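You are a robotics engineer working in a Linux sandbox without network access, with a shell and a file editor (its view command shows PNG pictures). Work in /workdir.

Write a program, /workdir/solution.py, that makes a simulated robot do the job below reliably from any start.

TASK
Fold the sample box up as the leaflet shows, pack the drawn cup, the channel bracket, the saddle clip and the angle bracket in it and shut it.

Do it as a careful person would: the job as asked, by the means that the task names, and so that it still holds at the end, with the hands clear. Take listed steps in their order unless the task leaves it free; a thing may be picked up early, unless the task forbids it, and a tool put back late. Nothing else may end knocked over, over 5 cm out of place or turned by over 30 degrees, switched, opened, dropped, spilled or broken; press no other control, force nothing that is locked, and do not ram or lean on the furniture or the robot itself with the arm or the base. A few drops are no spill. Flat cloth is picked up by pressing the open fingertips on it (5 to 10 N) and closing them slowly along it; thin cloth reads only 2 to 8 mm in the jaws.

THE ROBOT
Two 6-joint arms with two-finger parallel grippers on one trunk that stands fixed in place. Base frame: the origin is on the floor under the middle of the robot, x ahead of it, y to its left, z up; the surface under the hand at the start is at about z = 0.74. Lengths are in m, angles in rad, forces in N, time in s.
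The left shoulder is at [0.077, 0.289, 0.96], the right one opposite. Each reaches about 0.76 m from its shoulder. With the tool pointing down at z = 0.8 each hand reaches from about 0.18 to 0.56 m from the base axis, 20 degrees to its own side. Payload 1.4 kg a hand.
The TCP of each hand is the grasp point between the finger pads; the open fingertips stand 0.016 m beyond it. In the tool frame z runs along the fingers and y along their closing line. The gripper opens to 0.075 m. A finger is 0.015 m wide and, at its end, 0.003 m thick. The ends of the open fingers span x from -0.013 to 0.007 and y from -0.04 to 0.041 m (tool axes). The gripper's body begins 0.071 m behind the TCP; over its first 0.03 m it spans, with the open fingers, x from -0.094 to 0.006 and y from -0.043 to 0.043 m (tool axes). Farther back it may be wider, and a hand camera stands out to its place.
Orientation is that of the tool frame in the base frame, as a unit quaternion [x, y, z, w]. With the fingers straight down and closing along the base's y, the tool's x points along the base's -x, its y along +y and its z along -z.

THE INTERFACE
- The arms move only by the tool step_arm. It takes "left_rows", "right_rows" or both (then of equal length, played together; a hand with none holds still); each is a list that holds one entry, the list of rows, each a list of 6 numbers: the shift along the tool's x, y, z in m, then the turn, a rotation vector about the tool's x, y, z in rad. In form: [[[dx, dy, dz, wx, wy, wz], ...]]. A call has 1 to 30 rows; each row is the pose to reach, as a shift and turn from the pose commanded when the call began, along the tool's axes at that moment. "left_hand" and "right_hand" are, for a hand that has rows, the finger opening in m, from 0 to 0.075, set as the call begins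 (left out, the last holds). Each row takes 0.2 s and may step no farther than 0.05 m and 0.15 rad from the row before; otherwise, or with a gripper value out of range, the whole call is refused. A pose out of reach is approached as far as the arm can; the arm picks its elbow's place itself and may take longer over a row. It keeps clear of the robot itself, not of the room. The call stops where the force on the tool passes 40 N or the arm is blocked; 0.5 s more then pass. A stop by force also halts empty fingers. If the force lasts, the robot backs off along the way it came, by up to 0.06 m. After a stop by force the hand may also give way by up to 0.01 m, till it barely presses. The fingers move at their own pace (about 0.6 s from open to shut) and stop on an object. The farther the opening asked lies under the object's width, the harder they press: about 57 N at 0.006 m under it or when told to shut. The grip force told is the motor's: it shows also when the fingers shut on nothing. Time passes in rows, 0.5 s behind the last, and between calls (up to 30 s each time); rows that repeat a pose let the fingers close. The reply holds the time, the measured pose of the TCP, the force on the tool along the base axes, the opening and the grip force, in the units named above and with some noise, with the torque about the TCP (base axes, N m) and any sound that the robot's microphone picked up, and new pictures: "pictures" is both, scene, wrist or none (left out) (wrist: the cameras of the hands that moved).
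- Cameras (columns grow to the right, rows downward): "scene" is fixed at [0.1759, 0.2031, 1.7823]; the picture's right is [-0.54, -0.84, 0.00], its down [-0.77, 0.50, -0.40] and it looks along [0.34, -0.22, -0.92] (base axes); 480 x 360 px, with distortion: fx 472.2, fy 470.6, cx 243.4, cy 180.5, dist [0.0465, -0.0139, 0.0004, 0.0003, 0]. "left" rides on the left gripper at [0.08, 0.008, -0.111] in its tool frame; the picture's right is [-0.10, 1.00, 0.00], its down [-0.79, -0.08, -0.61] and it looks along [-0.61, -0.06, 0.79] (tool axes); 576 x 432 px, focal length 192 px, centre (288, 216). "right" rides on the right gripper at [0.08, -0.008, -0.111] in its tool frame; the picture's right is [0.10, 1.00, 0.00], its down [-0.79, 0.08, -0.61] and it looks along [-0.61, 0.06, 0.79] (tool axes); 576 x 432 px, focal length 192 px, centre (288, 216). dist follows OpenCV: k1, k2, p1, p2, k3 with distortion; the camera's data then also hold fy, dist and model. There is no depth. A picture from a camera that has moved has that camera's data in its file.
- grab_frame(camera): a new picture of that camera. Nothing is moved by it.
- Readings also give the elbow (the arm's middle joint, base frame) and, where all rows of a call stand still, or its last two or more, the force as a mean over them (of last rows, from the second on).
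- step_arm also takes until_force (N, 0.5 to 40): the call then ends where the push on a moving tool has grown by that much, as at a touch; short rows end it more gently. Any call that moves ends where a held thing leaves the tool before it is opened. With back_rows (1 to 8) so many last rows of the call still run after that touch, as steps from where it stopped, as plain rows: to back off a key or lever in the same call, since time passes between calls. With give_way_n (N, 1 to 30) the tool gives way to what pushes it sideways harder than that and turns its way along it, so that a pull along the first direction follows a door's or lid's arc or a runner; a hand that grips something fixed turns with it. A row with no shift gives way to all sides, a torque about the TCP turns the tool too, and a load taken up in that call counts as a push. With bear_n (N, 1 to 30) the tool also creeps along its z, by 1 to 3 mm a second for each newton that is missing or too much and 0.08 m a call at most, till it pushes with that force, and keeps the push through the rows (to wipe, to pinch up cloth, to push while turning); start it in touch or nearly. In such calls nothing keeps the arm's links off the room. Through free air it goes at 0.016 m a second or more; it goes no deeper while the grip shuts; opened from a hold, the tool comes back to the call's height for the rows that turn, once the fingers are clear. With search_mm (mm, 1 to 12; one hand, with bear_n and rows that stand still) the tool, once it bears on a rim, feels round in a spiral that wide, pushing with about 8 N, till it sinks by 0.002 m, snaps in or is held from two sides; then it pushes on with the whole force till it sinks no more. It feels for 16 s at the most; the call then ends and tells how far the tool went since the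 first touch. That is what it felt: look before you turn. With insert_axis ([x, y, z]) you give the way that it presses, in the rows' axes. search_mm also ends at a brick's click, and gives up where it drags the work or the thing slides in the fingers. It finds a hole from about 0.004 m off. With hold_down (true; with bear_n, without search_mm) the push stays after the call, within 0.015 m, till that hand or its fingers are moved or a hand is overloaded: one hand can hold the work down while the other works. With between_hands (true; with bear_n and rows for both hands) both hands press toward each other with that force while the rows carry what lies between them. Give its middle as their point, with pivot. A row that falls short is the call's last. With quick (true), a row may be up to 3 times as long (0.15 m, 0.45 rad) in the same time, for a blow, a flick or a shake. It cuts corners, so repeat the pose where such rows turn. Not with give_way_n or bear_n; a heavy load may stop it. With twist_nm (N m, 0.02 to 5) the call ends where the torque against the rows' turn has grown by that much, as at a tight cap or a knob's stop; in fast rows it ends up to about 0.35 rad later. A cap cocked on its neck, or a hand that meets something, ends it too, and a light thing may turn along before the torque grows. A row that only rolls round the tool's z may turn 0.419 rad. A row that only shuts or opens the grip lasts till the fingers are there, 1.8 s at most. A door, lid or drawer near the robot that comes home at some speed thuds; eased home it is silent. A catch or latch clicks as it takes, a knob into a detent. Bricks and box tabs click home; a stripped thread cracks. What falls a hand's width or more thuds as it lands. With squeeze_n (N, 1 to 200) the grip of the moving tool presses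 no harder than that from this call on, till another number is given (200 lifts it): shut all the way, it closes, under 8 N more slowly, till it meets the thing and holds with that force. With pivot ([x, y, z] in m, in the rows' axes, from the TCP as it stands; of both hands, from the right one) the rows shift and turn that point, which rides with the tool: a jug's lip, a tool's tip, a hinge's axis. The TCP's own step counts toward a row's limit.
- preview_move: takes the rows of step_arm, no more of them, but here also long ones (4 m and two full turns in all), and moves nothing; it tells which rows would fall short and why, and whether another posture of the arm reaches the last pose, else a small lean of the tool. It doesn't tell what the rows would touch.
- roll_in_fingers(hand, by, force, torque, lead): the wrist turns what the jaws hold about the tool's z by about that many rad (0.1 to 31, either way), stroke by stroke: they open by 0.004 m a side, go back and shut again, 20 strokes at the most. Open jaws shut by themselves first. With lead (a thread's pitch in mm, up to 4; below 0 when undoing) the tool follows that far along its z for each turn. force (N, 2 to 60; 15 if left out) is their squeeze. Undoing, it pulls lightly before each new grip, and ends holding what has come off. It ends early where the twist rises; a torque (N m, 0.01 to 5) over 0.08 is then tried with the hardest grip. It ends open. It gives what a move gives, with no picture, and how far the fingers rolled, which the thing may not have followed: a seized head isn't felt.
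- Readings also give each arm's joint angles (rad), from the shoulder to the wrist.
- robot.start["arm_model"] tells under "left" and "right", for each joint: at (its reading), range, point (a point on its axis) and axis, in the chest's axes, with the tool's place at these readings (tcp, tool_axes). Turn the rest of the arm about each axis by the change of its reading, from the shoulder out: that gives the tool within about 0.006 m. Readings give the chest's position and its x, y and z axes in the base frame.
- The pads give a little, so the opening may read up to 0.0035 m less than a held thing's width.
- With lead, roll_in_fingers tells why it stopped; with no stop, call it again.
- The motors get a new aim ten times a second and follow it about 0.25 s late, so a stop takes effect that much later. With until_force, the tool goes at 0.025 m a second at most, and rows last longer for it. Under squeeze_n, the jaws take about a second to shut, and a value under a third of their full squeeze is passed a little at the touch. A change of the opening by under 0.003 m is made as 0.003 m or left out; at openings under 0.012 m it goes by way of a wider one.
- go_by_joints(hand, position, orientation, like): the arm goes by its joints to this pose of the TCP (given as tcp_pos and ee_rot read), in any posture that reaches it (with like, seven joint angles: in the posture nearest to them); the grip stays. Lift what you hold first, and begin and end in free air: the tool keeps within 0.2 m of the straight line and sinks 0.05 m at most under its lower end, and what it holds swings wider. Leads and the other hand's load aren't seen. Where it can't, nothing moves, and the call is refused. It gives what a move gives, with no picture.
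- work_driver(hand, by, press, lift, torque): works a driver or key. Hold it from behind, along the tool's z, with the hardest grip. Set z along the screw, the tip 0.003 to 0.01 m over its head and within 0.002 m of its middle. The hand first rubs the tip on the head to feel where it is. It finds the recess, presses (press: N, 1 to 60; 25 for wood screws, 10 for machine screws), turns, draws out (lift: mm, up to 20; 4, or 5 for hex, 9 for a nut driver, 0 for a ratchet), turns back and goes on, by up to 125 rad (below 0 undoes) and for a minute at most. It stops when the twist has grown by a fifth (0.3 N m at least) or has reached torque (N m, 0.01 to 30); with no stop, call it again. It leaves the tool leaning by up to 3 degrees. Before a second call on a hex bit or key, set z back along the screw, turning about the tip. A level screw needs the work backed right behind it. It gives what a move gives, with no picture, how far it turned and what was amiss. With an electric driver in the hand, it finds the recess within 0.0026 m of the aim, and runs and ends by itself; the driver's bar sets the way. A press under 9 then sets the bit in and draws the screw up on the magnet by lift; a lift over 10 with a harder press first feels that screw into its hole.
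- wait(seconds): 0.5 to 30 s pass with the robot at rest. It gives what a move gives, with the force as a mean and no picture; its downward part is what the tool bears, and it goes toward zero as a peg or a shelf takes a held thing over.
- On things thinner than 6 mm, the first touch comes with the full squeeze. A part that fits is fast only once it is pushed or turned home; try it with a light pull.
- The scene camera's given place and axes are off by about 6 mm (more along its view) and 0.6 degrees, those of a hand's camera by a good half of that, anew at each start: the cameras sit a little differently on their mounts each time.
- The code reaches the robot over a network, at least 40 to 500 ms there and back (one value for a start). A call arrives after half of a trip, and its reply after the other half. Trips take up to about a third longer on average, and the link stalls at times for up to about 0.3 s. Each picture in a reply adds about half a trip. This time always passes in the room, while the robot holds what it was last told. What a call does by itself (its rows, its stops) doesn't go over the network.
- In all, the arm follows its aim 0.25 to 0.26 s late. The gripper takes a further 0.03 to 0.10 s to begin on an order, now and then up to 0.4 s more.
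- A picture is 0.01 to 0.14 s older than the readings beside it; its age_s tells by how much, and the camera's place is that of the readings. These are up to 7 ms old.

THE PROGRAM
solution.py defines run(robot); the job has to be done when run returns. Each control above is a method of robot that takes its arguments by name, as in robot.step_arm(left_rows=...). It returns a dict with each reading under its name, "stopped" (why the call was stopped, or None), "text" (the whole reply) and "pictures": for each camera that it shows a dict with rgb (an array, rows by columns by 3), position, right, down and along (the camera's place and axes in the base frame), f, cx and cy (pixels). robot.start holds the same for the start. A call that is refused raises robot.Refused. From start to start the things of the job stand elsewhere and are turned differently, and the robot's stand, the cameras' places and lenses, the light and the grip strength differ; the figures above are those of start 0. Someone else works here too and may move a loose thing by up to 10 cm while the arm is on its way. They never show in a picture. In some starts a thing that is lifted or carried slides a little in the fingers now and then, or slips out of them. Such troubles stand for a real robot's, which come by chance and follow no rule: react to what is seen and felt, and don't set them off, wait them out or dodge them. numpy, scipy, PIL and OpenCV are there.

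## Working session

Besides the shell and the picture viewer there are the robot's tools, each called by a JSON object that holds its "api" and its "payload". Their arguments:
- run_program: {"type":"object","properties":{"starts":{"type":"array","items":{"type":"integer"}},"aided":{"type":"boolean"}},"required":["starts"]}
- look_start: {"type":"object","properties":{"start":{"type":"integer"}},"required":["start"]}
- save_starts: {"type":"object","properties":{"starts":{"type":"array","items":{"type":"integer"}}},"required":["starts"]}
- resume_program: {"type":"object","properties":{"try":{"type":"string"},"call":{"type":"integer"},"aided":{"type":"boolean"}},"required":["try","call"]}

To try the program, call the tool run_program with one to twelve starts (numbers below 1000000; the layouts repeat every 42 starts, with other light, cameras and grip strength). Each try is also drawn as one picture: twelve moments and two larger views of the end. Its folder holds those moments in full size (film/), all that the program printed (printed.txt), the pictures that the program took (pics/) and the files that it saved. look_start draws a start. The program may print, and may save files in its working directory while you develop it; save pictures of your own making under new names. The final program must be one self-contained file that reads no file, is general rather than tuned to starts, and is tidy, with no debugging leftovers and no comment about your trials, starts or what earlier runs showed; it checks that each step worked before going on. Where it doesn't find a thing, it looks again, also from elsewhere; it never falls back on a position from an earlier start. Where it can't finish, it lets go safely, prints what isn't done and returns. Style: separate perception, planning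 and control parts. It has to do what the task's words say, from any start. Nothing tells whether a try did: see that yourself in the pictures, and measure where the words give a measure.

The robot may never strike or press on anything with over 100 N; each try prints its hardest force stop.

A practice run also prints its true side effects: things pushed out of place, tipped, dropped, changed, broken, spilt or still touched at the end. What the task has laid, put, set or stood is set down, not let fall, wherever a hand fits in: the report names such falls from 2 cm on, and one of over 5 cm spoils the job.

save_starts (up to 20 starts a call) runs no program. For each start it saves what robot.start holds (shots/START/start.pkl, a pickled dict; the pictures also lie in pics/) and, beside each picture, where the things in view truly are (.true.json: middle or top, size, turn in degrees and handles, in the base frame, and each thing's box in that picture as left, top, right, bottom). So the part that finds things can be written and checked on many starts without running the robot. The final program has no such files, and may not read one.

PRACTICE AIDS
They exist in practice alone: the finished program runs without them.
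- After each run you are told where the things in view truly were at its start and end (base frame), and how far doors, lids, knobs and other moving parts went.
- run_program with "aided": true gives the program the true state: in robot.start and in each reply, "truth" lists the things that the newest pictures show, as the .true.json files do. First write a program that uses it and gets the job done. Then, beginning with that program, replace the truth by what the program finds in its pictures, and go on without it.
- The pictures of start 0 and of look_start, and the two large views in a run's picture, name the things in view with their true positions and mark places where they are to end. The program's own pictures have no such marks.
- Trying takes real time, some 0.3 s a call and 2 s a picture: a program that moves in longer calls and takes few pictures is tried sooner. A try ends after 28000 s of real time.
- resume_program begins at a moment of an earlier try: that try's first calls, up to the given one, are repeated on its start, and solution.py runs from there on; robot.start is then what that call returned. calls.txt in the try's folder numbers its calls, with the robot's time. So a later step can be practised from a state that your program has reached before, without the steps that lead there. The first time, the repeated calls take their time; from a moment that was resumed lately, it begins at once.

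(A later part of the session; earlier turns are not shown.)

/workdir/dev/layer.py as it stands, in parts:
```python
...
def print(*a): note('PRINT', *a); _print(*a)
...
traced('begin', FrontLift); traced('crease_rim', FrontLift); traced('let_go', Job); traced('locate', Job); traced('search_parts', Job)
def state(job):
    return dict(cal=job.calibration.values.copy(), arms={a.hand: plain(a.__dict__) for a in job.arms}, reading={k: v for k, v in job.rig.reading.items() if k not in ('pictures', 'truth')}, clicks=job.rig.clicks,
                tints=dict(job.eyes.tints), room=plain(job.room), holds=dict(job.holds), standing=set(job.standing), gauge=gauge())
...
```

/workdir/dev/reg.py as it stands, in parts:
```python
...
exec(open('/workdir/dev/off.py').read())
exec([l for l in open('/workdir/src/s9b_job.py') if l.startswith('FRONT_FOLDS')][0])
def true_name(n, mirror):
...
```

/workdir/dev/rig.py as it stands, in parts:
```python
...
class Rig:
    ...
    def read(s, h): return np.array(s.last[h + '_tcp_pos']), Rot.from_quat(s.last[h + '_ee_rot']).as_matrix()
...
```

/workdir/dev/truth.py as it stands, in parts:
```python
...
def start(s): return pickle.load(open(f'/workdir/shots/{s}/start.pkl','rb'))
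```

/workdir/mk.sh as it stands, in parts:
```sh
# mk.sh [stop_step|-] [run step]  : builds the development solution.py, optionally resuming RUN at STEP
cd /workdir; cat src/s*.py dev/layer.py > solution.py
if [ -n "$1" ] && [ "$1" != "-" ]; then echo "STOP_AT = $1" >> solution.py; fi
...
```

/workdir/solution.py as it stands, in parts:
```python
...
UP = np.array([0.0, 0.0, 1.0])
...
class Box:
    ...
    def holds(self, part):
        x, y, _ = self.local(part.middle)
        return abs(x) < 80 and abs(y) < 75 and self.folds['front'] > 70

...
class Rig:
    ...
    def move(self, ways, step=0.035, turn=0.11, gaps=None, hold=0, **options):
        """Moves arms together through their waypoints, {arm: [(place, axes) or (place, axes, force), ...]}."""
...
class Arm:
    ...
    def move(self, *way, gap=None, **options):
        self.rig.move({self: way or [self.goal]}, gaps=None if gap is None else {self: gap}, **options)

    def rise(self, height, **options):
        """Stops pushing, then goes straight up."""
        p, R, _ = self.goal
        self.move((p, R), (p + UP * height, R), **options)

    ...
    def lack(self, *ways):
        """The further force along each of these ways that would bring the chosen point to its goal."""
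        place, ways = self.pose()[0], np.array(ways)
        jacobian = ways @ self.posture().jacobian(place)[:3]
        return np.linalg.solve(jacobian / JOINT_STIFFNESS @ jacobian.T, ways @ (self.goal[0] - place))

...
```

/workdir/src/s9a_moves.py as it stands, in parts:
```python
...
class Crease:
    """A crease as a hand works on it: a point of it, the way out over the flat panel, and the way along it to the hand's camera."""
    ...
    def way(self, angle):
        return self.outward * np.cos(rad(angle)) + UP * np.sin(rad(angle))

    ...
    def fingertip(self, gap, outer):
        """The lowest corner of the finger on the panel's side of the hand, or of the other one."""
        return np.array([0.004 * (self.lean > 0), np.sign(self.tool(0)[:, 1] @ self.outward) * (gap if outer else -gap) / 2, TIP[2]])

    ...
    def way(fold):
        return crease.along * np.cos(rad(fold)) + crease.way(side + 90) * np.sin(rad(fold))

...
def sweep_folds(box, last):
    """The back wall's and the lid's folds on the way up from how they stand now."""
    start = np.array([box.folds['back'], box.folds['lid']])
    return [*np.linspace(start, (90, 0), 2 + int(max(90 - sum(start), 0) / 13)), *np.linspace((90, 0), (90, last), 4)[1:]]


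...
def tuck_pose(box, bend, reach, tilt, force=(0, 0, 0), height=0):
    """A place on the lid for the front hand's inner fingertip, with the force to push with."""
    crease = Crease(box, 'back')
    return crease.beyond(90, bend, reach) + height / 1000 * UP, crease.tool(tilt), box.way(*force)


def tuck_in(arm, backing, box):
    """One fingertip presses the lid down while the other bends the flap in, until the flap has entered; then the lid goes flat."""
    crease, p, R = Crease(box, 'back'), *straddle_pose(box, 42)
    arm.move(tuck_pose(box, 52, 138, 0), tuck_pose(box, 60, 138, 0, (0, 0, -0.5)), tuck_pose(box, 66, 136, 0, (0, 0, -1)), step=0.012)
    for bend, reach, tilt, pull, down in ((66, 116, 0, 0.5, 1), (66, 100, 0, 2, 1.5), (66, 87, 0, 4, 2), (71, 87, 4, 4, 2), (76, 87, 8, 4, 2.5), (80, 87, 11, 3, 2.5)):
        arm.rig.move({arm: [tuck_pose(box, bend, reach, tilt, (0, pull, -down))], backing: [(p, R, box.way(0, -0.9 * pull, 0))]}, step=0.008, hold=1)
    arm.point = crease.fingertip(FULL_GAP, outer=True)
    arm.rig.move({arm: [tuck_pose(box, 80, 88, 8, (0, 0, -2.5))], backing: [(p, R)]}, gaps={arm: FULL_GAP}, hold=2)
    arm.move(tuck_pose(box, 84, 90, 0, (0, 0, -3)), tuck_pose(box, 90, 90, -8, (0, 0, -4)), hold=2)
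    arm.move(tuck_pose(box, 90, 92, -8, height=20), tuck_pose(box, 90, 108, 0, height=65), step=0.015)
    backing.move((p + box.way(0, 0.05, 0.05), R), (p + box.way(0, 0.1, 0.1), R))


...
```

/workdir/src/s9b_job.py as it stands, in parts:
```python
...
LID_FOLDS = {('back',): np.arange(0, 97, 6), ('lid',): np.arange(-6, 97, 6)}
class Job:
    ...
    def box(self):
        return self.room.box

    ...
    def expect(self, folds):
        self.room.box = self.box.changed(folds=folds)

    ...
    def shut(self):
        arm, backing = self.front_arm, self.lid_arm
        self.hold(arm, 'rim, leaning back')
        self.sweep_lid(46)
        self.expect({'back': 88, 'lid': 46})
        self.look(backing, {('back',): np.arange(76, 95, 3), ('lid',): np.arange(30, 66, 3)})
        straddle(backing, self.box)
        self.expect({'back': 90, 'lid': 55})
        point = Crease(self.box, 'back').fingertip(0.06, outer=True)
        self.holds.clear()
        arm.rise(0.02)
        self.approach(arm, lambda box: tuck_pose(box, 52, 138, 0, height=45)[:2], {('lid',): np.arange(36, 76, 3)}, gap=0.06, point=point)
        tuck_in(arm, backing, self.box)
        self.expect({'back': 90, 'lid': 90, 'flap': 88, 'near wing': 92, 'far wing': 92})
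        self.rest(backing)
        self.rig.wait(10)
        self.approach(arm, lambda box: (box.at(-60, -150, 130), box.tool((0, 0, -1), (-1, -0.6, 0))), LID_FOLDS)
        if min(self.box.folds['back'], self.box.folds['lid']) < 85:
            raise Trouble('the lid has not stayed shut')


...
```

{"api": "resume_program", "payload": {"try": "055_start40", "call": 606, "aided": true}}

```text
start 40: the program ran to its end; ended at 1623 s after 295 calls; force stops 0; side effects: none; picture: runs/058_start40/film.png
truly, at the start (base frame, m): sample box middle [0.407, -0.031, 0.741], turned -6.0 degrees; drawn cup middle [0.383, -0.358, 0.749], turned 87.0 degrees; sample box inside top [0.407, -0.029, 0.743], turned -6.0 degrees; channel bracket middle [0.32, -0.323, 0.749], turned 113.0 degrees; saddle clip middle [0.374, 0.359, 0.749], turned -81.0 degrees; angle bracket middle [0.492, 0.403, 0.749], turned 139.0 degrees; sample box left front ear middle [0.284, -0.126, 0.741], turned to -0.0 degrees (shut 90.0, open 0.0); sample box front wall middle [0.395, -0.137, 0.741], turned to -0.0 degrees (shut 90.0, open 0.0); sample box left side middle [0.295, -0.019, 0.741], turned to 0.0 degrees (shut 90.0, open 0.0); sample box wall top middle [0.392, -0.166, 0.741], turned to -0.0 degrees (shut 90.0, open 0.0); sample box inner wall middle [0.389, -0.194, 0.741], turned to -0.0 degrees (shut 90.0, open 0.0); sample box left back ear middle [0.307, 0.087, 0.741], turned to 0.0 degrees (shut 90.0, open 0.0); sample box left lid wing middle [0.328, 0.191, 0.741], turned to 0.0 degrees (shut 90.0, open 0.0); sample box right front ear middle [0.507, -0.149, 0.741], turned to -0.0 degrees (shut 90.0, open 0.0); sample box back wall middle [0.418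, 0.076, 0.741], turned to -0.0 degrees (shut 90.0, open 0.0); sample box right side middle [0.518, -0.042, 0.741], turned to 0.0 degrees (shut 90.0, open 0.0)
truly, at the end (base frame, m): sample box middle [0.386, -0.108, 0.741], turned -1.0 degrees; drawn cup middle [0.427, -0.132, 0.752], turned -137.0 degrees; sample box inside top [0.386, -0.107, 0.743], turned -1.0 degrees; channel bracket middle [0.353, -0.131, 0.752], turned 126.0 degrees; saddle clip middle [0.423, -0.07, 0.752], turned 175.0 degrees; angle bracket middle [0.351, -0.07, 0.752], turned 33.0 degrees; sample box wall top middle [0.386, -0.187, 0.793], turned to 85.5 degrees (shut 90.0, open 0.0); sample box front wall middle [0.386, -0.19, 0.767], turned to 89.5 degrees (shut 90.0, open 0.0); sample box inner wall middle [0.386, -0.183, 0.768], turned to 93.7 degrees (shut 90.0, open 0.0); sample box left side middle [0.299, -0.107, 0.767], turned to 89.1 degrees (shut 90.0, open 0.0); sample box lid flap middle [0.388, 0.038, 0.949], turned to 0.7 degrees (shut 90.0, open 0.0); sample box right side middle [0.473, -0.109, 0.767], turned to 89.1 degrees (shut 90.0, open 0.0); sample box lid middle [0.388, 0.022, 0.853], turned to 34.7 degrees (shut 90.0, open 0.0); sample box left lid wing middle [0.306, 0.004, 0.86], turned to 90.8 degrees (shut 90.0, open 0.0); sample box left back ear middle [0.329, -0.03, 0.767], turned to 91.8 degrees (shut 90.0, open 0.0); sample box right back ear middle [0.446, -0.031, 0.767], turned to 90.3 degrees (shut 90.0, open 0.0)
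truly, parts that move: sample box left front ear turns from 90 (shut) to 0 (open) degrees: -0 at the start, -0 to 90.3 on the way, 90.2 at the end; sample box front wall turns from 90 (shut) to 0 (open) degrees: -0 at the start, -0 to 90.5 on the way, 89.5 at the end; sample box left side turns from 90 (shut) to 0 (open) degrees: 0 at the start, 0 to 89.1 on the way, 89.1 at the end; sample box wall top turns from 90 (shut) to 0 (open) degrees: -0 at the start, -0 to 85.5 on the way, 85.5 at the end; sample box inner wall turns from 90 (shut) to 0 (open) degrees: -0 at the start, -0 to 101.5 on the way, 93.7 at the end; sample box left back ear turns from 90 (shut) to 0 (open) degrees: 0 at the start, 0 to 161.3 on the way, 91.8 at the end; sample box left lid wing turns from 90 (shut) to 0 (open) degrees: 0 at the start, 0 to 98 on the way, 90.8 at the end; sample box right front ear turns from 90 (shut) to 0 (open) degrees: -0 at the start, -0 to -0 on the way, -0 at the end
Trying to shut the lid: the lid has not stayed shut
Trying to shut the lid: stopped in row 13 (left hand): the arm was blocked (hand on something outside); the commanded pose is now the measured one
```

```bash
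cd /workdir; cat runs/058*/notes.txt | cut -c1-200
```

```text
[606 t1044] === 7 raise the back wall
[610 t1053] look r1 q0.90:183 at 392,-151,2 err 4,-0,0 w4 fr=91(90) ri=93(80) in=90(99) fl=65(64) ns=88(89) nfe=86(90) nbe=89(88) nw=96(98) fs=91(89) ffe=86 fbe=80(79) fw=101(100)
[610 t1053] slide front
[617 t1064] look r2 q0.89:208 at 386,-50,-0 err 2,0,0 w1 ri=93(79) in=90(100)
[619 t1067] look r3 q0.87:176 at 389,-50,-0 err 4,-0,0 w2 ri=93(79) in=90(100)
[628 t1081] look l1 q0.95:152 at 386,-51,-0 err 2,-1,0 w1 ri=93(79) in=90(100) ns=87(89) nbe=88(88)
[628 t1081] turn_ear near back ear 163
[639 t1107] look l2 q0.95:151 at 387,-51,-0 err 2,-1,0 w1 ri=93(79) in=90(100) ns=87(89) nbe=95(95)
[642 t1114] look l3 q0.95:118 at 383,-50,-0 err -1,-1,0 w2 ri=93(79) in=90(100) fs=89(89) fbe=78(79)
[642 t1114] turn_ear far back ear 166
[653 t1141] look l4 q0.94:118 at 383,-51,-0 err -2,-1,0 w3 ri=93(79) in=90(100) fs=88(89) fbe=94(95)
[657 t1151] look r4 q0.91:185 at 387,-49,0 err 3,0,1 w2 ri=93(79) in=90(100)
[657 t1151] slide front
[666 t1161] look r5 q0.88:210 at 382,-20,0 err 2,0,1 w1 ri=93(78) in=90(101)
[668 t1165] look r6 q0.87:127 at 384,-20,0 err 4,0,1 w2 ri=93(78) in=90(101)
[677 t1178] look l5 q0.95:149 at 380,-22,0 err 0,-2,1 w0 ri=93(81) in=90(98) ba=-0(-0) li=1(-0)
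[677 t1178] lift_by_wing
[687 t1201] look l6 q0.91:136 at 380,-20,-0 err -1,-1,0 w0 ri=93(84) ba=22(20) li=-3(-1) nw=96(91)
[689 t1210] sweep 20
[701 t1233] ease_back 20
[704 t1238] look l7 q0.93:193 at 380,-20,0 err -0,0,1 w1 ri=93(84) ba=43(43) li=7(6) nw=96(91)
[704 t1238] === 8 pack the parts
[709 t1253] parts r7 dra 0.71 462,-421 (4mm -3d)
[709 t1253] take r dra w40 tilt0
[719 t1266]    took True 39.2
[721 t1275] set_down r dra w40 tilt0
[729 t1283] parts r8 dra 0.81 415,-46 (4mm 1d)
[732 t1292] parts r9 cha 0.81 363,-459 (5mm -1d)
[732 t1292] take r cha w30 tilt0
[739 t1302]    took True 29.5
[740 t1306] set_down r cha w30 tilt0
[749 t1315] parts r10 cha 0.87 345,-44 (2mm 0d)
[752 t1325] parts l8 ang 0.56 496,410 (2mm -0d) sad 0.79 379,364 (1mm 1d)
[752 t1325] take l sad w24 tilt0
[760 t1335]    took True 23.4
[761 t1336] set_down l sad w24 tilt0
[769 t1344] parts l9 sad 0.83 378,359 (1mm -0d)
[771 t1347] parts l10 ang 0.54 496,409 (1mm -0d) sad 0.79 379,359 (1mm -0d)
[771 t1347] take l sad w24 tilt0
[779 t1358]    took True 23.4
[781 t1366] set_down l sad w24 tilt0
[790 t1375] parts l11 cha 0.49 345,-48 (3mm 3d) sad 0.86 415,12 (3mm -0d) dra 0.48 417,-49 (3mm 1d)
[793 t1386] parts l12 ang 0.88 494,409 (2mm -0d)
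[793 t1386] take l ang w2 tilt0
[801 t1396]    took True 1.4
[803 t1404] set_down l ang w2 tilt0
[812 t1413] parts l13 ang 0.92 345,11 (5mm -0d) sad 0.75 418,11 (4mm -0d)
[812 t1413] === 9 shut the lid
[816 t1427] look r11 q0.84:140 at 383,-19,0 err 3,1,1 w1 ri=93(84) nw=96(91)
[823 t1438] look l14 q0.84:162 at 378,-19,-0 err -2,1,0 w1 ri=93(85) ba=44(43) li=5(6) nw=96(91)
[825 t1447] sweep 46
[835 t1461] look l15 q0.81:166 at 380,-23,0 err 1,-4,1 w1 ri=93(85) ba=88 li=47(45) nw=96(91)
[835 t1461] straddle
[843 t1476] look r12,s1,l16 q0.48:144/0.65:342/0.65:185 at 380,-42,-0 err 0,-0,0 w2 ri=93(85) li=41(38) fl=65(-53) nw=96(91)
[845 t1481] look r13 q0.74:217 at 380,-41,-0 err 1,0,0 w0 ri=93(85) li=37(42) fl=65(-39) nw=96(91)
[845 t1481] tuck_in
[862 t1514] look r14,s2,l17 q0.41:81/0.48:301/0.47:173 at 381,-84,0 err 1,26,0 w1 ri=93(85) ba=80(47) li=-11(28) fl=88 nw=92(91) fw=92(100)
[866 t1536] look r15,s3,l18 q0.48:148/0.68:280/0.69:165 at 382,-109,0 err 2,1,1 w2 ri=93(85) ba=56(47) li=12(28)
[868 t1558] look r16 q0.71:147 at 383,-110,0 err 3,-0,1 w1 ri=93(85) ba=43(47) li=28(28)
[868 t1558] PRINT Trying to shut the lid: the lid has not stayed shut
[868 t1558] let_go
[876 t1574] look r17 q0.66:133 at 383,-112,1 err 3,-2,1 w1 ri=93(85) fl=88(-11) fw=92(100)
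[882 t1585] look l19 q0.82:138 at 380,-111,-0 err -0,-1,0 w3 ri=93(85) ba=79(47) li=50(51) fl=88(-1) fw=92(100)
[883 t1592] sweep 46
[890 t1603] look l20 q0.78:123 at 380,-112,-0 err -0,-2,0 w2 ri=93(85) ba=88 li=71(69) fl=88(-1) fw=92(100)
[890 t1603] straddle
[892 t1610]    > stopped in row 13 (left hand): the arm was blocked (hand on something outside); the commanded pose is now the measured one
[892 t1610] PRINT Trying to shut the lid: stopped in row 13 (left hand): the arm was blocked (hand on something outside); the commanded pose is now the measured one
[892 t1610] let_go
[899 t1620]    > left hand out of reach, approached as far as the arm can: row 2 (row 2: joint 4 at its end (1 is at the shoulder); short by 0.02 m and 0.105 rad)
[900 t1621]    > left hand out of reach, approached as far as the arm can: row 1 (row 1: joint 4 at its end (1 is at the shoulder); short by 0.025 m and 0.035 rad)
[901 t1623] cpu 91
```

View /workdir/runs/058_start40/film.png

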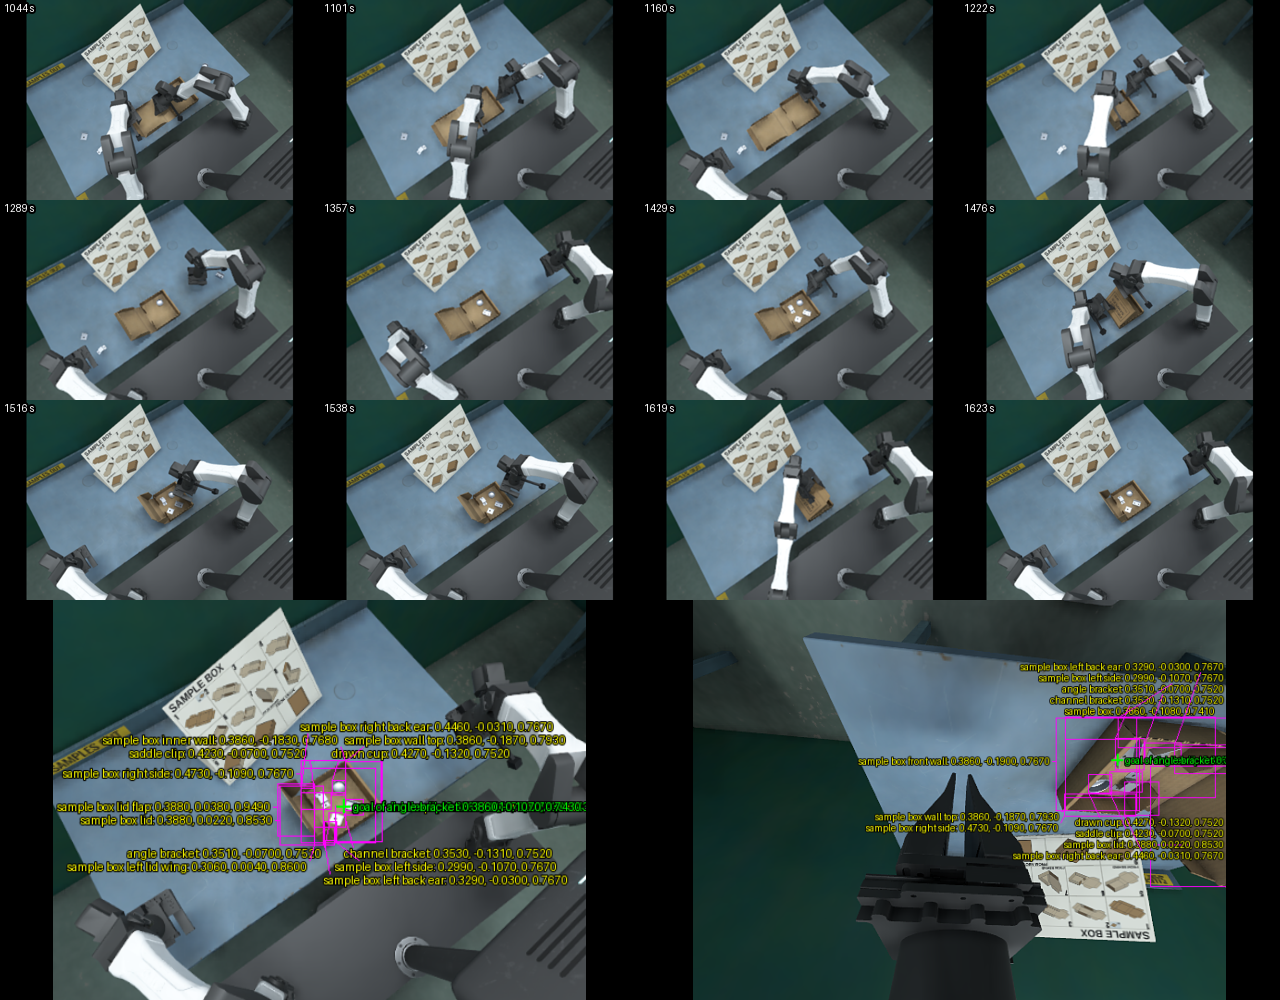

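```bash
cd /workdir; X=1 python3 tmp/lg.py 058 l 826 862 bw lid fl lw rw 2>&1 | tail -45; echo;  X=1 python3 tmp/lg.py 058 r 836 862 bw lid fl lw rw 2>&1 | tail -45
```

```text
826 s6 G -15,231,131 at -16,232,130 F 0,0,0 ft 2,0,1 g70 rot 0,0,0 ap250 sl0.77 | 43,6,64,91,100
827 s3 G -15,219,136 at -14,213,135 F 0,-2,-1 ft -1,3,0 g71 rot 1,0,0 ap235 sl0.76 | 44,6,64,91,100
828 s5 G -15,189,159 at -14,187,159 F 0,-1,1 ft -3,2,-1 g71 rot 1,0,0 ap222 sl0.66 | 44,6,64,91,100
829 s5 G -15,156,176 at -14,153,175 F 0,-1,0 ft -2,2,0 g71 rot 1,0,0 ap205 sl0.58 | 44,8,64,91,100
830 s5 G -15,120,186 at -15,116,185 F 0,-1,0 ft -2,2,-2 g71 rot 1,0,0 ap175 sl0.51 | 44,9,64,91,100
831 s5 G -15,83,190 at -15,80,189 F 0,-1,0 ft -2,3,-1 g71 rot 1,0,0 ap145 sl0.46 | 44,10,64,91,100
832 s5 G -15,47,185 at -15,46,185 F 0,-1,0 ft -2,4,-1 g71 rot 1,0,0 ap115 sl0.42 | 44,14,64,91,100
833 s5 G -15,13,171 at -15,14,172 F 0,-1,-1 ft -3,3,0 g71 rot 0,0,0 ap84 sl0.39 | 44,28,64,91,100
834 s5 G -15,-16,149 at -15,-17,149 F 0,-1,-1 ft -2,4,0 g71 rot 0,0,0 ap51 sl0.40 | 44,45,64,91,100
836 s8 G -15,-16,149 at -16,-15,147 F 0,0,0 ft 1,-1,2 g71 rot 0,0,0 ap93 sl0.85 | 44,45,64,91,100
837 s13 G 2,81,39 at 2,84,40 F 0,0,0 ft 0,3,0 g70 rot 0,0,-1 ap118 sl0.73 | 91,45,64,91,100
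838 s4 G 2,79,39 at 4,82,37 F 0,0,-2 ft 0,1,1 g71 rot -1,0,0 ap103 sl0.93 | 91,62,64,91,100
839 s0 G 2,79,39 at 3,82,37 F 0,0,-2 ft 1,1,0 g71 rot -1,0,0 ap102 sl0.93 | 91,63,64,91,100
840 s0 G 2,79,39 at 5,80,47 F 0,0,-2 ft 0,4,4 g71 rot 1,0,0 ap88 sl0.91 | 91,38,-53,91,100
844 s0 G 2,79,39 at 5,80,47 F 0,0,-2 ft -1,2,3 g71 rot 1,0,0 ap100 sl0.91 | 88,42,-39,91,100
846 s0 G 2,79,39 at 6,82,45 F 0,0,-2 ft 0,3,3 g71 rot -1,-1,0 ap91 sl0.93 | 80,58,-54,91,100
847 s4 G 2,61,39 at 3,68,40 F 0,0,0 ft 0,3,2 g70 rot 0,0,0 ap74 sl0.63 | 82,41,-27,91,100
848 s3 G 2,61,39 at 1,61,42 F 0,-2,0 ft -1,2,2 g70 rot 1,0,0 ap40 sl0.61 | 73,33,-11,91,100
849 s3 G 2,61,39 at 0,58,41 F 0,-4,0 ft -1,3,1 g70 rot 2,1,0 ap16 sl0.61 | 62,29,-11,91,100
850 s2 G 2,61,39 at -1,57,41 F 0,-4,0 ft -2,1,1 g70 rot 2,1,0 ap14 sl0.61 | 61,29,-11,91,100
851 s2 G 2,61,39 at -1,57,41 F 0,-4,0 ft -1,1,1 g70 rot 2,1,0 ap21 sl0.61 | 61,30,-11,91,100
852 s2 G 2,61,39 at 0,56,41 F 0,-3,0 ft 1,1,1 g70 rot 2,1,0 ap29 sl0.61 | 61,30,-11,91,100
853 s3 G 2,61,39 at -1,61,39 F 0,0,0 ft 0,0,1 g70 rot 1,0,-1 ap44 sl0.62 | 60,30,-11,91,100
854 s0 G 2,61,39 at -1,60,39 F 0,0,0 ft 0,1,0 g70 rot 1,0,-1 ap22 sl0.62 | 58,28,-11,91,100
855 s0 G 2,61,39 at -1,60,39 F 0,0,0 ft 0,0,0 g70 rot 1,0,-1 ap69 sl0.62 | 58,28,-11,91,100
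856 s6 G 2,161,139 at 1,161,138 F 0,0,0 ft 1,-1,-1 g70 rot 0,0,0 ap140 sl0.57 | 58,28,-11,91,100
857 s13 G -80,438,170 at -79,439,169 F 0,0,0 ft 0,0,-1 g70 rot 0,0,0 ap401 sl0.65 | 47,28,-11,91,100
858 w0 G -80,438,170 at -80,438,170 F 0,0,0 ft 1,0,-1 g70 rot 0,0,0 ap401 sl0.65 | 47,28,-11,91,100
859 s0 G -80,438,170 at -80,438,170 F 0,0,0 ft 0,1,-1 g70 rot 0,0,0 ap458 sl0.65 | 47,28,-11,91,100

836 s0 G 38,-72,55 at 36,-70,52 F 0,4,-18 ft -1,-1,18 g0 rot 0,0,-1 ap93 sl0.60 | 44,45,64,91,100
837 s0 G 38,-72,55 at 36,-70,52 F 0,4,-18 ft -1,0,17 g0 rot 0,0,-1 ap118 sl0.60 | 91,45,64,91,100
838 s0 G 38,-72,55 at 36,-70,52 F 0,4,-18 ft 1,-1,18 g0 rot 0,0,-1 ap103 sl0.60 | 91,62,64,91,100
839 s8 G 38,-72,75 at 38,-71,78 F 0,0,0 ft 0,0,-2 g0 rot -1,0,0 ap102 sl0.58 | 91,63,64,91,100
840 s16 G -15,-26,184 at -9,-36,186 F 0,0,0 ft -2,-4,-1 g59 rot 2,-1,0 ap88 sl0.44 | 91,38,-53,91,100
844 s3 G -16,-45,184 at -13,-49,183 F 0,0,0 ft 3,1,1 g59 rot 1,-1,0 ap100 sl0.48 | 88,42,-39,91,100
846 s8 G -15,-60,109 at -21,-65,110 F 0,0,-1 ft 0,-2,4 g59 rot 0,1,0 ap91 sl0.76 | 80,58,-54,91,100
847 s4 G -15,-42,101 at -15,-48,101 F 0,0,-1 ft -3,-2,0 g59 rot 1,0,0 ap74 sl0.77 | 82,41,-27,91,100
848 s3 G -15,-28,95 at -12,-20,94 F 0,2,-2 ft -1,-2,1 g60 rot -1,-1,1 ap40 sl0.81 | 73,33,-11,91,100
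849 s3 G -15,-16,89 at -12,1,91 F 0,4,-2 ft -2,-2,0 g60 rot -3,-1,1 ap16 sl0.84 | 62,29,-11,91,100
850 s2 G -15,-19,82 at -16,3,84 F 0,4,-2 ft 2,2,-1 g60 rot -4,0,0 ap14 sl0.94 | 61,29,-11,91,100
851 s2 G -15,-21,75 at -16,-3,76 F 0,4,-2 ft 3,2,-1 g60 rot -4,0,0 ap21 sl1.03 | 61,30,-11,91,100
852 s2 G -15,-22,69 at -18,-12,68 F 0,3,-2 ft 1,2,0 g60 rot -2,0,0 ap29 sl1.09 | 61,30,-11,91,100
853 s3 G -15,-23,69 at -20,-29,64 F 0,0,-2 ft -1,-1,0 g74 rot 2,1,-1 ap44 sl1.00 | 60,30,-11,91,100
854 s6 G -15,-27,54 at -20,-34,46 F 0,0,-4 ft -2,-3,1 g74 rot 1,1,0 ap22 sl0.78 | 58,28,-11,91,100
855 s6 G -15,-45,119 at -14,-44,119 F 0,0,0 ft 2,2,0 g74 rot 0,0,0 ap69 sl0.73 | 58,28,-11,91,100
856 s0 G -15,-45,119 at -14,-45,118 F 0,0,0 ft 2,2,-1 g74 rot 0,0,0 ap140 sl0.73 | 58,28,-11,91,100
857 s0 G -15,-45,119 at -15,-45,118 F 0,0,0 ft 2,3,-1 g74 rot 0,0,0 ap401 sl0.73 | 47,28,-11,91,100
858 w0 G -15,-45,119 at -16,-46,118 F 0,0,0 ft 1,1,0 g74 rot 0,0,0 ap401 sl0.73 | 47,28,-11,91,100
859 s10 G -61,-168,130 at -63,-168,130 F 0,0,0 ft 3,1,1 g74 rot 0,0,0 ap458 sl0.56 | 47,28,-11,91,100
```

```bash
cd /workdir; ls runs/03[7-9]* runs/04[0-5]* | head -80; for r in 037 038 039 040 041; do echo == $r; cut -c1-150 runs/${r}_start40/printed.txt | head -24; done
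```

```text
runs/037_start40:
calls.txt
film
film.png
log.pkl
pics
printed.txt
solution.py

runs/038_start40:
calls.txt
film
film.png
log.pkl
pics
printed.txt
solution.py

runs/039_start40:
calls.txt
film
film.png
log.pkl
pics
printed.txt
solution.py

runs/040_start40:
calls.txt
film
film.png
log.pkl
pics
printed.txt
solution.py

runs/041_start40:
calls.txt
film
film.png
log.pkl
pics
printed.txt
solution.py

runs/042_start40:
calls.txt
film
film.png
log.pkl
pics
printed.txt
solution.py

runs/043_start40:
calls.txt
film
film.png
log.pkl
pics
printed.txt
solution.py

runs/044_start40:
calls.txt
film
film.png
log.pkl
pics
printed.txt
solution.py

runs/045_start40:
calls.txt
film
film.png
log.pkl
pics
printed.txt
solution.py
== 037
tilted l t697 tip 1,-20,146 err 0,1,-3 gap 69.8 0 bw=90 l=46 (0.388, -0.016, 0.742, 0.0, 0)
vblock l t701 tip -0,84,40 err -0,0,2 gap 69.5 0 l=41 rbe=90 (0.388, -0.016, 0.741, 0.0, 0)
66 l t706 tip 1,82,45 err 1,-2,6 gap 69.8 0 l=52 (0.39, -0.025, 0.741, 0.0, 0)
before r t707 tip -1,-83,109 err -1,-0,-0 gap 0.0 43  
pushed r t709 tip -5,-63,90 err -5,2,-0 gap 0.0 42 lf=74 
71 r t710 tip -2,-64,80 err -2,4,1 gap 0.0 43 l=54 lf=78 
76 r t711 tip -3,-68,66 err -3,3,-1 gap 0.0 43 l=59 
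81 r t712 tip -3,-70,55 err -3,3,-1 gap 0.0 42 l=63 lf=79 
out r t714 tip -1,-114,116 err -1,-2,-0 gap 0.0 42 l=67 lf=46 (0.39, -0.026, 0.741, 0.0, 0)
down l t717 tip 0,83,51 err 0,-1,12 gap 69.5 0 l=85 
free l t730 tip -2,115,137 err -2,1,-2 gap 69.5 0 bw=60 l=56 (0.388, -0.034, 0.741, 0.0, 0)
free l t761 tip -0,115,139 err -0,1,1 gap 69.8 0 rbe=87 
== 038
slid r t646 tip -13,48,117 err -1,-1,1 gap 35.3 0  (0.389, -0.022, 0.742, -1.0, 0)
l=-1; (54, 137) l t697 tip -15,-26,136 err 0,2,2 gap 69.8 0 l=48 (0.392, -0.033, 0.745, -1.0, 2)
(60, 130) l t698 tip -16,-28,116 err -1,2,-3 gap 69.5 1 l=57 (0.392, -0.033, 0.741, -1.0, 0)
(62, 105) l t700 tip -15,-10,103 err 0,0,-1 gap 69.8 0 l=60 lf=74 (0.392, -0.032, 0.741, -1.0, 0)
(64, 88) l t701 tip -18,12,89 err -3,9,-4 gap 69.8 0 l=67 (0.39, -0.007, 0.741, -2.0, 0)
(68, 78) l t702 tip -20,27,76 err -5,17,-7 gap 69.5 0 l=75 lf=71 (0.388, 0.009, 0.741, -3.0, 0)
(72, 77) l t703 tip -21,27,74 err -6,18,-3 gap 69.5 0  (0.388, 0.01, 0.741, -3.0, 0)
(75, 77) l t704 tip -22,27,68 err -7,19,-6 gap 69.5 0 l=80 lf=69 
(79, 80) l t706 tip -22,26,65 err -7,22,-4 gap 69.8 1 l=81 lf=63 
(80, 90) l t707 tip -19,1,65 err -4,7,-5 gap 69.8 0 lf=62 (0.392, -0.013, 0.741, -1.0, 0)
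up l t710 tip -16,92,150 err -1,-1,1 gap 69.5 0 l=60 lf=71 (0.4, 0.062, 0.741, -7.0, 0)
over r t714 tip -0,-52,113 err -0,0,-1 gap 0.0 43  (0.4, 0.063, 0.741, -7.0, 0)
down r t716 tip -4,-57,46 err -4,-5,-8 gap 0.0 43  
free r t728 tip 0,-54,133 err 0,-2,-1 gap 0.0 43  
free l t760 tip -15,92,151 err -0,-1,1 gap 69.8 0 bw=82 (0.401, 0.063, 0.741, -7.0, 0)
== 039
vblock l t701 tip 1,85,41 err 1,1,2 gap 69.8 0 l=41 rbe=90 (0.39, -0.034, 0.741, 0.0, 0)
above r t705 tip -0,-5,204 err -0,-1,-1 gap 74.9 0  (0.39, -0.035, 0.741, 0.0, 0)
60 r t707 tip 0,-32,122 err 0,3,1 gap 74.9 0 l=54 (0.39, -0.046, 0.741, 0.0, 0)
gap r t709 tip 2,-20,138 err 2,14,17 gap 51.5 8 bw=87 l=45 lf=96 (0.393, -0.053, 0.741, 1.0, 0)
(64, 118) r t710 tip 2,-7,125 err 2,16,19 gap 50.4 2 bw=78 l=58 lf=111 
(68, 101) r t712 tip 3,9,107 err 3,20,15 gap 50.4 2 lf=130 
(72, 101) r t713 tip 4,8,103 err 4,22,18 gap 50.4 2 bw=80 lf=133 (0.394, -0.053, 0.741, 1.0, 0)
(76, 102) r t714 tip 5,9,100 err 5,26,21 gap 50.4 2 lf=135 
(80, 104) r t715 tip 6,9,96 err 6,30,24 gap 50.4 2 bw=81 l=60 lf=138 
(82, 116) r t716 tip 8,-5,89 err 8,28,19 gap 51.1 6 bw=90 l=56 lf=144 (0.394, -0.055, 0.741, 1.0, 0)
up r t718 tip 0,-34,123 err 0,3,3 gap 50.0 1 bw=78 l=44 lf=125 (0.386, -0.11, 0.741, -1.0, 0)
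away l t720 tip 0,184,140 err 0,0,1 gap 69.5 0  (0.386, -0.111, 0.741, 0.0, 0)
down r t723 tip 7,-35,97 err 7,18,43 gap 7.2 58 bw=20 l=88 lbe=96 lf=172 (0.388, -0.165, 0.741, -1.0, 0)
free r t735 tip -0,-52,125 err -0,2,0 gap 7.2 58 bw=25 l=74 lbe=90 llw=100 rbe=86 (0.377, -0.186, 0.751, -1.0, 5)
free l t767 tip 2,185,142 err 2,1,4 gap 69.5 0  (0.379, -0.186, 0.752, -1.0, 6)
== 040
vblock l t701 tip 3,86,43 err 3,-0,4 gap 69.5 0 l=37 rbe=90 (0.39, -0.033, 0.742, 0.0, 0)
48 N1.0 l t702 tip 3,41,94 err 3,1,1 gap 69.8 0 l=41 (0.388, -0.034, 0.741, 1.0, 0)
54 N1.2 l t703 tip 4,38,90 err 4,2,2 gap 69.8 0 l=46 
60 N1.5 l t704 tip 3,33,85 err 3,1,2 gap 69.8 0 l=54 
66 N1.8 l t706 tip 3,31,81 err 3,2,3 gap 69.8 0 l=58 
66 N2.4 l t707 tip 3,31,80 err 3,1,2 gap 69.8 0  
66 N2.8 l t708 tip 3,31,78 err 3,2,1 gap 69.8 0 l=60 
before r t711 tip -2,-76,125 err -2,1,-3 gap 0.0 43  
60,74 T0.0 r t712 tip -0,-72,112 err -0,0,-1 gap 0.0 43 l=69 (0.386, -0.033, 0.741, 1.0, 0)
60,90 T0.5 r t713 tip -1,-67,107 err -1,0,-1 gap 0.0 42  
60,100 T0.9 r t714 tip -1,-62,104 err -1,1,-1 gap 0.0 42  
60,110 T1.1 r t716 tip -1,-61,104 err -1,-2,0 gap 0.0 43  
60,110 T1.7 r t717 tip -1,-60,103 err -1,-1,-1 gap 0.0 43 bw=89 l=71 
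71,108 T1.9 r t719 tip -0,-62,82 err -0,5,5 gap 0.0 42 bw=90 l=78 
76,105 T0.5 r t720 tip -0,-66,70 err -0,4,5 gap 0.0 42 l=83 lf=56 
81,101 T0.0 r t722 tip -0,-67,63 err -0,5,9 gap 0.0 43 l=86 lf=39 
out r t724 tip 1,-111,115 err 1,2,1 gap 0.0 42  
away l t726 tip -1,125,155 err -1,1,-2 gap 69.5 0 bw=52 l=50 lf=56 (0.383, -0.046, 0.741, 1.0, 0)
down r t730 tip -6,-59,45 err -6,-5,-9 gap 0.0 42  
free r t742 tip 0,-56,123 err 0,-2,-1 gap 0.0 43  
free l t774 tip 7,137,159 err 2,1,1 gap 69.5 0  
== 041
vblock l t701 tip 3,86,43 err 3,-0,4 gap 69.5 0 l=37 rbe=90 (0.39, -0.033, 0.742, 0.0, 0)
48 N1.0 l t702 tip 4,41,93 err 4,2,1 gap 69.8 0 l=41 (0.389, -0.034, 0.741, 1.0, 0)
54 N1.1 l t703 tip 4,38,90 err 4,2,2 gap 69.8 0 l=47 
60 N1.4 l t704 tip 4,34,86 err 4,2,3 gap 69.8 0 l=52 
66 N1.9 l t706 tip 4,31,81 err 4,2,3 gap 69.8 0 l=58 
66 N2.4 l t707 tip 3,31,79 err 3,1,2 gap 69.8 1 l=59 
66 N2.7 l t708 tip 3,31,79 err 3,1,2 gap 69.8 1  
N3.8 l t709 tip 3,32,75 err 3,3,-2 gap 69.8 0 l=62 (0.389, -0.033, 0.741, 1.0, 0)
N4.6 l t710 tip 3,34,71 err 3,4,-7 gap 69.8 0 l=66 
before r t713 tip 2,-84,110 err 2,0,-0 gap 0.0 43  
66,74 T0.0 r t714 tip -1,-78,95 err -1,-0,-1 gap 0.0 43  
66,90 T0.6 r t716 tip -1,-75,90 err -1,-2,-1 gap 0.0 42 l=69 lf=71 
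66,100 T1.7 r t716 tip -1,-70,88 err -1,-2,-1 gap 0.0 43 bw=88 lf=83 
66,110 T2.7 r t718 tip -2,-63,87 err -2,1,-2 gap 0.0 42 bw=86 l=77 (0.389, -0.03, 0.741, 0.0, 0)
66,110 T2.4 r t719 tip -2,-63,87 err -2,1,-2 gap 0.0 43  (0.388, -0.03, 0.741, 0.0, 0)
71,108 T2.2 r t720 tip -2,-65,82 err -2,2,5 gap 0.0 43 l=78 lf=80 (0.388, -0.029, 0.741, 0.0, 0)
76,105 T1.5 r t722 tip -0,-66,77 err -0,4,11 gap 0.0 43  
81,101 T0.5 r t723 tip 1,-71,69 err 1,1,14 gap 0.0 42 lf=78 
out r t725 tip 0,-111,116 err 0,1,2 gap 0.0 43 bw=90 l=81 lf=66 
away l t727 tip 1,124,163 err 1,-1,-1 gap 69.5 0 bw=51 l=47 (0.385, -0.045, 0.741, -1.0, 0)
down r t731 tip -6,-60,45 err -6,-6,-9 gap 0.0 43  
free r t743 tip 2,-55,123 err 2,-1,-1 gap 0.0 43  
free l t775 tip 9,137,166 err 2,-0,3 gap 69.5 0  
```

```bash
cd /workdir; for r in 042 043 044; do echo == $r; cut -c1-150 runs/${r}_start40/printed.txt | head -24; done
```

```text
== 042
vblock l t702 tip 2,86,41 err 2,2,2 gap 69.8 1 l=54 rbe=90 (0.391, -0.034, 0.741, 0.0, 0)
above r t706 tip 0,-26,183 err 0,-0,-0 gap 64.8 0  
66 r t709 tip -1,-41,108 err -1,1,-1 gap 64.8 0 l=64 
(66, 112) r t710 tip 1,-19,99 err 1,1,-0 gap 64.8 0  (0.392, -0.03, 0.741, 0.0, 0)
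(66, 98) r t711 tip 0,-4,94 err 0,4,-0 gap 65.2 1 l=66 lf=82 (0.392, -0.029, 0.741, 0.0, 0)
(67, 85) r t713 tip -1,10,88 err -1,6,1 gap 65.2 1 l=67 lf=112 
(70, 84) r t714 tip -1,10,84 err -1,7,1 gap 65.2 1 l=69 lf=115 
(74, 85) r t715 tip -1,9,80 err -1,9,3 gap 65.2 1 l=70 
(80, 88) r t716 tip -1,8,76 err -1,12,7 gap 65.5 3 bw=89 l=74 
(82, 104) r t718 tip 3,-7,76 err 3,15,8 gap 65.5 4 bw=90 lf=111 (0.393, -0.037, 0.741, 0.0, 0)
up r t719 tip -0,-22,120 err -0,3,1 gap 64.8 0 bw=83 l=60 lf=72 (0.391, -0.049, 0.741, 0.0, 0)
away l t721 tip 2,183,139 err -1,-2,1 gap 69.5 0  
down r t726 tip -3,-59,58 err -3,-5,4 gap 0.0 43 bw=87 iw=90 l=86 lf=50 wt=90 (0.389, -0.026, 0.741, -1.0, 0)
free r t738 tip 1,-56,123 err 1,-3,-1 gap 0.0 44 bw=56 l=54 lf=60 
free l t769 tip 4,199,142 err 2,-1,4 gap 69.5 0 bw=49 l=51 rbe=86 
== 043
vblock l t702 tip 1,86,40 err 1,2,1 gap 69.8 1 l=55 rbe=90 (0.391, -0.033, 0.741, 0.0, 0)
above r t706 tip 0,-26,183 err 0,0,-0 gap 59.8 0  (0.391, -0.034, 0.741, 0.0, 0)
66 r t708 tip -1,-42,107 err -1,0,-2 gap 59.8 0 l=64 (0.391, -0.033, 0.741, 0.0, 0)
(66, 116) r t710 tip 1,-22,102 err 1,2,1 gap 59.8 0  (0.391, -0.032, 0.741, 0.0, 0)
(66, 102) r t711 tip 1,-9,95 err 1,2,-0 gap 60.1 1 lf=80 (0.391, -0.029, 0.741, 0.0, 0)
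(67, 91) r t713 tip 0,-2,89 err 0,-0,-0 gap 60.1 1 bw=86 l=72 lf=91 
(71, 91) r t714 tip 1,-2,86 err 1,2,2 gap 60.1 1 l=74 lf=89 
(76, 91) r t715 tip 1,-4,78 err 1,2,2 gap 60.1 1 l=78 lf=81 
(83, 91) r t716 tip 2,-7,65 err 2,1,-1 gap 59.8 0 bw=88 l=85 lf=55 (0.391, -0.028, 0.741, 0.0, 0)
open r t718 tip 3,-7,62 err 3,2,-2 gap 74.9 0 bw=90 lf=50 
up r t719 tip 1,-24,117 err 1,2,1 gap 74.9 0 bw=83 l=63 lf=58 (0.39, -0.044, 0.741, 0.0, 0)
away l t721 tip -1,185,138 err -1,1,-1 gap 69.5 0  
down r t725 tip -3,-59,59 err -3,-5,5 gap 0.0 41 bw=87 iw=89 l=88 lf=37 wt=90 (0.388, -0.025, 0.741, -1.0, 0)
free r t737 tip 2,-55,125 err 2,-2,1 gap 0.0 41 bw=83 l=62 lf=56 (0.389, -0.024, 0.741, -1.0, 0)
free l t768 tip 3,196,141 err 2,2,2 gap 69.5 0  
== 044
vblock l t702 tip 1,87,40 err 1,4,1 gap 69.8 1 l=54 rbe=90 (0.39, -0.033, 0.741, 0.0, 0)
above r t706 tip 0,-26,183 err 0,-0,-0 gap 59.8 0  (0.391, -0.034, 0.741, 0.0, 0)
66 r t709 tip -1,-41,109 err -1,1,0 gap 59.8 0 l=64 
(66, 116) r t710 tip 2,-21,102 err 2,3,0 gap 59.8 0  (0.391, -0.033, 0.741, 0.0, 0)
(66, 100) r t711 tip 1,-8,94 err 1,1,-0 gap 60.1 0 l=66 lf=88 
(66, 86) r t713 tip 0,4,89 err 0,1,-0 gap 60.1 2 bw=88 l=69 lf=115 
(71, 86) r t714 tip 1,6,89 err 1,5,7 gap 60.1 2 bw=86 lf=114 
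(76, 86) r t715 tip 2,8,90 err 2,9,15 gap 60.5 4  
(83, 86) r t716 tip 2,9,92 err 2,13,27 gap 61.6 8 lf=110 (0.392, -0.033, 0.743, 0.0, 1)
open r t718 tip 2,-2,72 err 2,4,9 gap 74.9 0 bw=90 l=75 lf=69 (0.389, -0.035, 0.741, 0.0, 0)
up r t719 tip 0,-23,116 err 0,2,1 gap 74.9 0 bw=82 l=61 (0.387, -0.058, 0.741, 0.0, 0)
away l t721 tip -1,182,138 err -1,-1,-0 gap 69.5 0  
down r t725 tip -2,-57,58 err -2,-3,4 gap 0.0 42 bw=87 l=90 lf=16 (0.382, -0.043, 0.741, -1.0, 0)
free r t738 tip 1,-55,124 err 1,-2,-0 gap 0.0 42 bw=84 l=67 lf=36 
free l t769 tip 5,207,142 err 1,-1,3 gap 69.5 0  
```

```bash
cd /workdir; for r in 045 ; do echo == $r; cut -c1-150 runs/${r}_start40/printed.txt | head -24; done; python3 - <<'E'
import json,glob
print(glob.glob('/workdir/start0/pics/*'))
E
ls tmp | head -100 | tr '\n' ' '
```

```text
== 045
vblock l t702 tip 1,87,40 err 1,4,1 gap 69.8 1 l=55 rbe=90 (0.39, -0.033, 0.741, 0.0, 0)
above r t706 tip -0,-26,183 err -0,0,-0 gap 59.8 0  (0.39, -0.034, 0.741, 0.0, 0)
66 r t708 tip -1,-42,107 err -1,0,-2 gap 59.8 0 l=65 
(66, 116) r t710 tip 2,-21,102 err 2,3,1 gap 59.8 0  (0.391, -0.033, 0.741, 0.0, 0)
(66, 100) r t711 tip 2,-7,94 err 2,2,-0 gap 60.1 1 lf=89 
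(66, 87) r t713 tip 1,5,88 err 1,2,-1 gap 60.1 2 bw=87 l=69 lf=113 
(71, 87) r t714 tip 1,2,82 err 1,3,0 gap 60.5 2 l=74 
(76, 87) r t715 tip 1,0,75 err 1,3,0 gap 60.1 2 l=78 
(80, 87) r t716 tip 1,-1,70 err 1,3,1 gap 60.5 3 l=82 
open r t717 tip 1,-6,70 err 1,-1,1 gap 74.9 0 lf=93 (0.39, -0.041, 0.741, 0.0, 0)
flat r t719 tip 1,-10,50 err 1,-2,-4 gap 74.9 0 l=94 lf=86 
up r t721 tip 1,-26,119 err 1,-0,-0 gap 74.9 0  
away l t723 tip 1,185,138 err 1,1,-0 gap 69.5 0  
down r t727 tip -7,-58,48 err -7,-5,-7 gap 0.0 40  
free r t739 tip -0,-54,124 err -0,-1,0 gap 0.0 40  
free l t770 tip 3,192,141 err 3,1,3 gap 69.5 0  
['/workdir/start0/pics/000_scene.png', '/workdir/start0/pics/000_left.json', '/workdir/start0/pics/000_left.png', '/workdir/start0/pics/000_scene.json', '/workdir/start0/pics/000_right.png', '/workdir/start0/pics/000_right.json']
a.png b.png cal.pkl cal.py cal2.py caldata.pkl d1.txt d2.txt dev.py fr.py h1.py h2.py hs.py k.py lay.py lay2.py layouts.pkl lg.py log.pkl mos.py p1.py q1.py r1.py rec.pkl rect.py rect0.npy rect3.npy rect4.npy reg_side.txt resume.pkl src_ctx10_start src_ctx9_start t1.py t10.py t11.py t12.py t2.py t3.py t4.py t5.py t6.py t7.py t8.py t9.py top.py v.py v1.py 
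```

```bash
cd /workdir; python3 - <<'E'
def sub(f,a,b):
    s=open(f).read(); assert s.count(a)==1,(f,a,s.count(a)); open(f,'w').write(s.replace(a,b))
M='src/s9a_moves.py'; J='src/s9b_job.py'
sub(M,'''    for bend, reach, tilt, pull, down in ((66, 116, 0, 0.5, 1), (66, 100, 0, 2, 1.5), (66, 87, 0, 4, 2), (71, 87, 4, 4, 2), (76, 87, 8, 4, 2.5), (80, 87, 11, 3, 2.5)):
        arm.rig.move({arm: [tuck_pose(box, bend, reach, tilt, (0, pull, -down))], backing: [(p, R, box.way(0, -0.9 * pull, 0))]}, step=0.008, hold=1)
''','''    down = 1.0
    for bend, reach, tilt, pull in ((66, 116, 0, 0.5), (66, 100, 0, 2.5), (66, 87, 0, 5), (67, 86, 2, 7), (71, 86, 5, 7), (76, 86, 8, 7), (80, 87, 11, 6), (80, 87, 11, 4)):
        arm.rig.move({arm: [tuck_pose(box, bend, reach, tilt, (0, pull, -down))], backing: [(p, R, box.way(0, -0.9 * pull, 0))]}, step=0.008, hold=1)
        down = np.clip(down + 0.8 * arm.lack(-UP)[0], 1, 8)
''')
sub(M,'''    return [*np.linspace(start, (90, 0), 2 + int(max(90 - sum(start), 0) / 13)), *np.linspace((90, 0), (90, last), 4)[1:]]''',
'''    upright = (90, np.clip(start[1], 0, last))
    return [*np.linspace(start, upright, 2 + int(max(90 - start[0], 0) / 13)), *np.linspace(upright, (90, last), 4)[1:]]''')
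sub(J,'''        self.expect({'back': 90, 'lid': 55})
        point = Crease(self.box, 'back').fingertip(0.06, outer=True)
        self.holds.clear()
        arm.rise(0.02)
''','''        self.expect({'back': 90, 'lid': 60})
        point = Crease(self.box, 'back').fingertip(0.06, outer=True)
        self.holds.clear()
        p, R, _ = arm.goal
        arm.move((p, R), (p + self.box.way(0, -0.005, 0.008), R), (p + self.box.way(0, -0.07, 0.025), R), step=0.015)
''')
sub(J,"(-1, -0.6, 0))), LID_FOLDS)","(-1, -0.6, 0))), LID_FOLDS, {('flap',): np.arange(-20, 100, 6)})")
s=open('dev/layer.py').read()
s=s.replace("def state(job):","""BIAS = [0, 0, 0]
_tuck = tuck_in
def tuck_in(arm, backing, box):
    real = tuck_pose
    globals()['tuck_pose'] = lambda b, *a, **k: (lambda r: (r[0] + b.way(*BIAS) / 1000, *r[1:]))(real(b, *a, **k))
    try: _tuck(arm, backing, box)
    finally: globals()['tuck_pose'] = real
def state(job):""")
open('dev/layer.py','w').write(s)
E
sh mk.sh - 058 823; echo "MAX_TRIES=1" >> solution.py
```

```text
resume 058_start40 call 823
```

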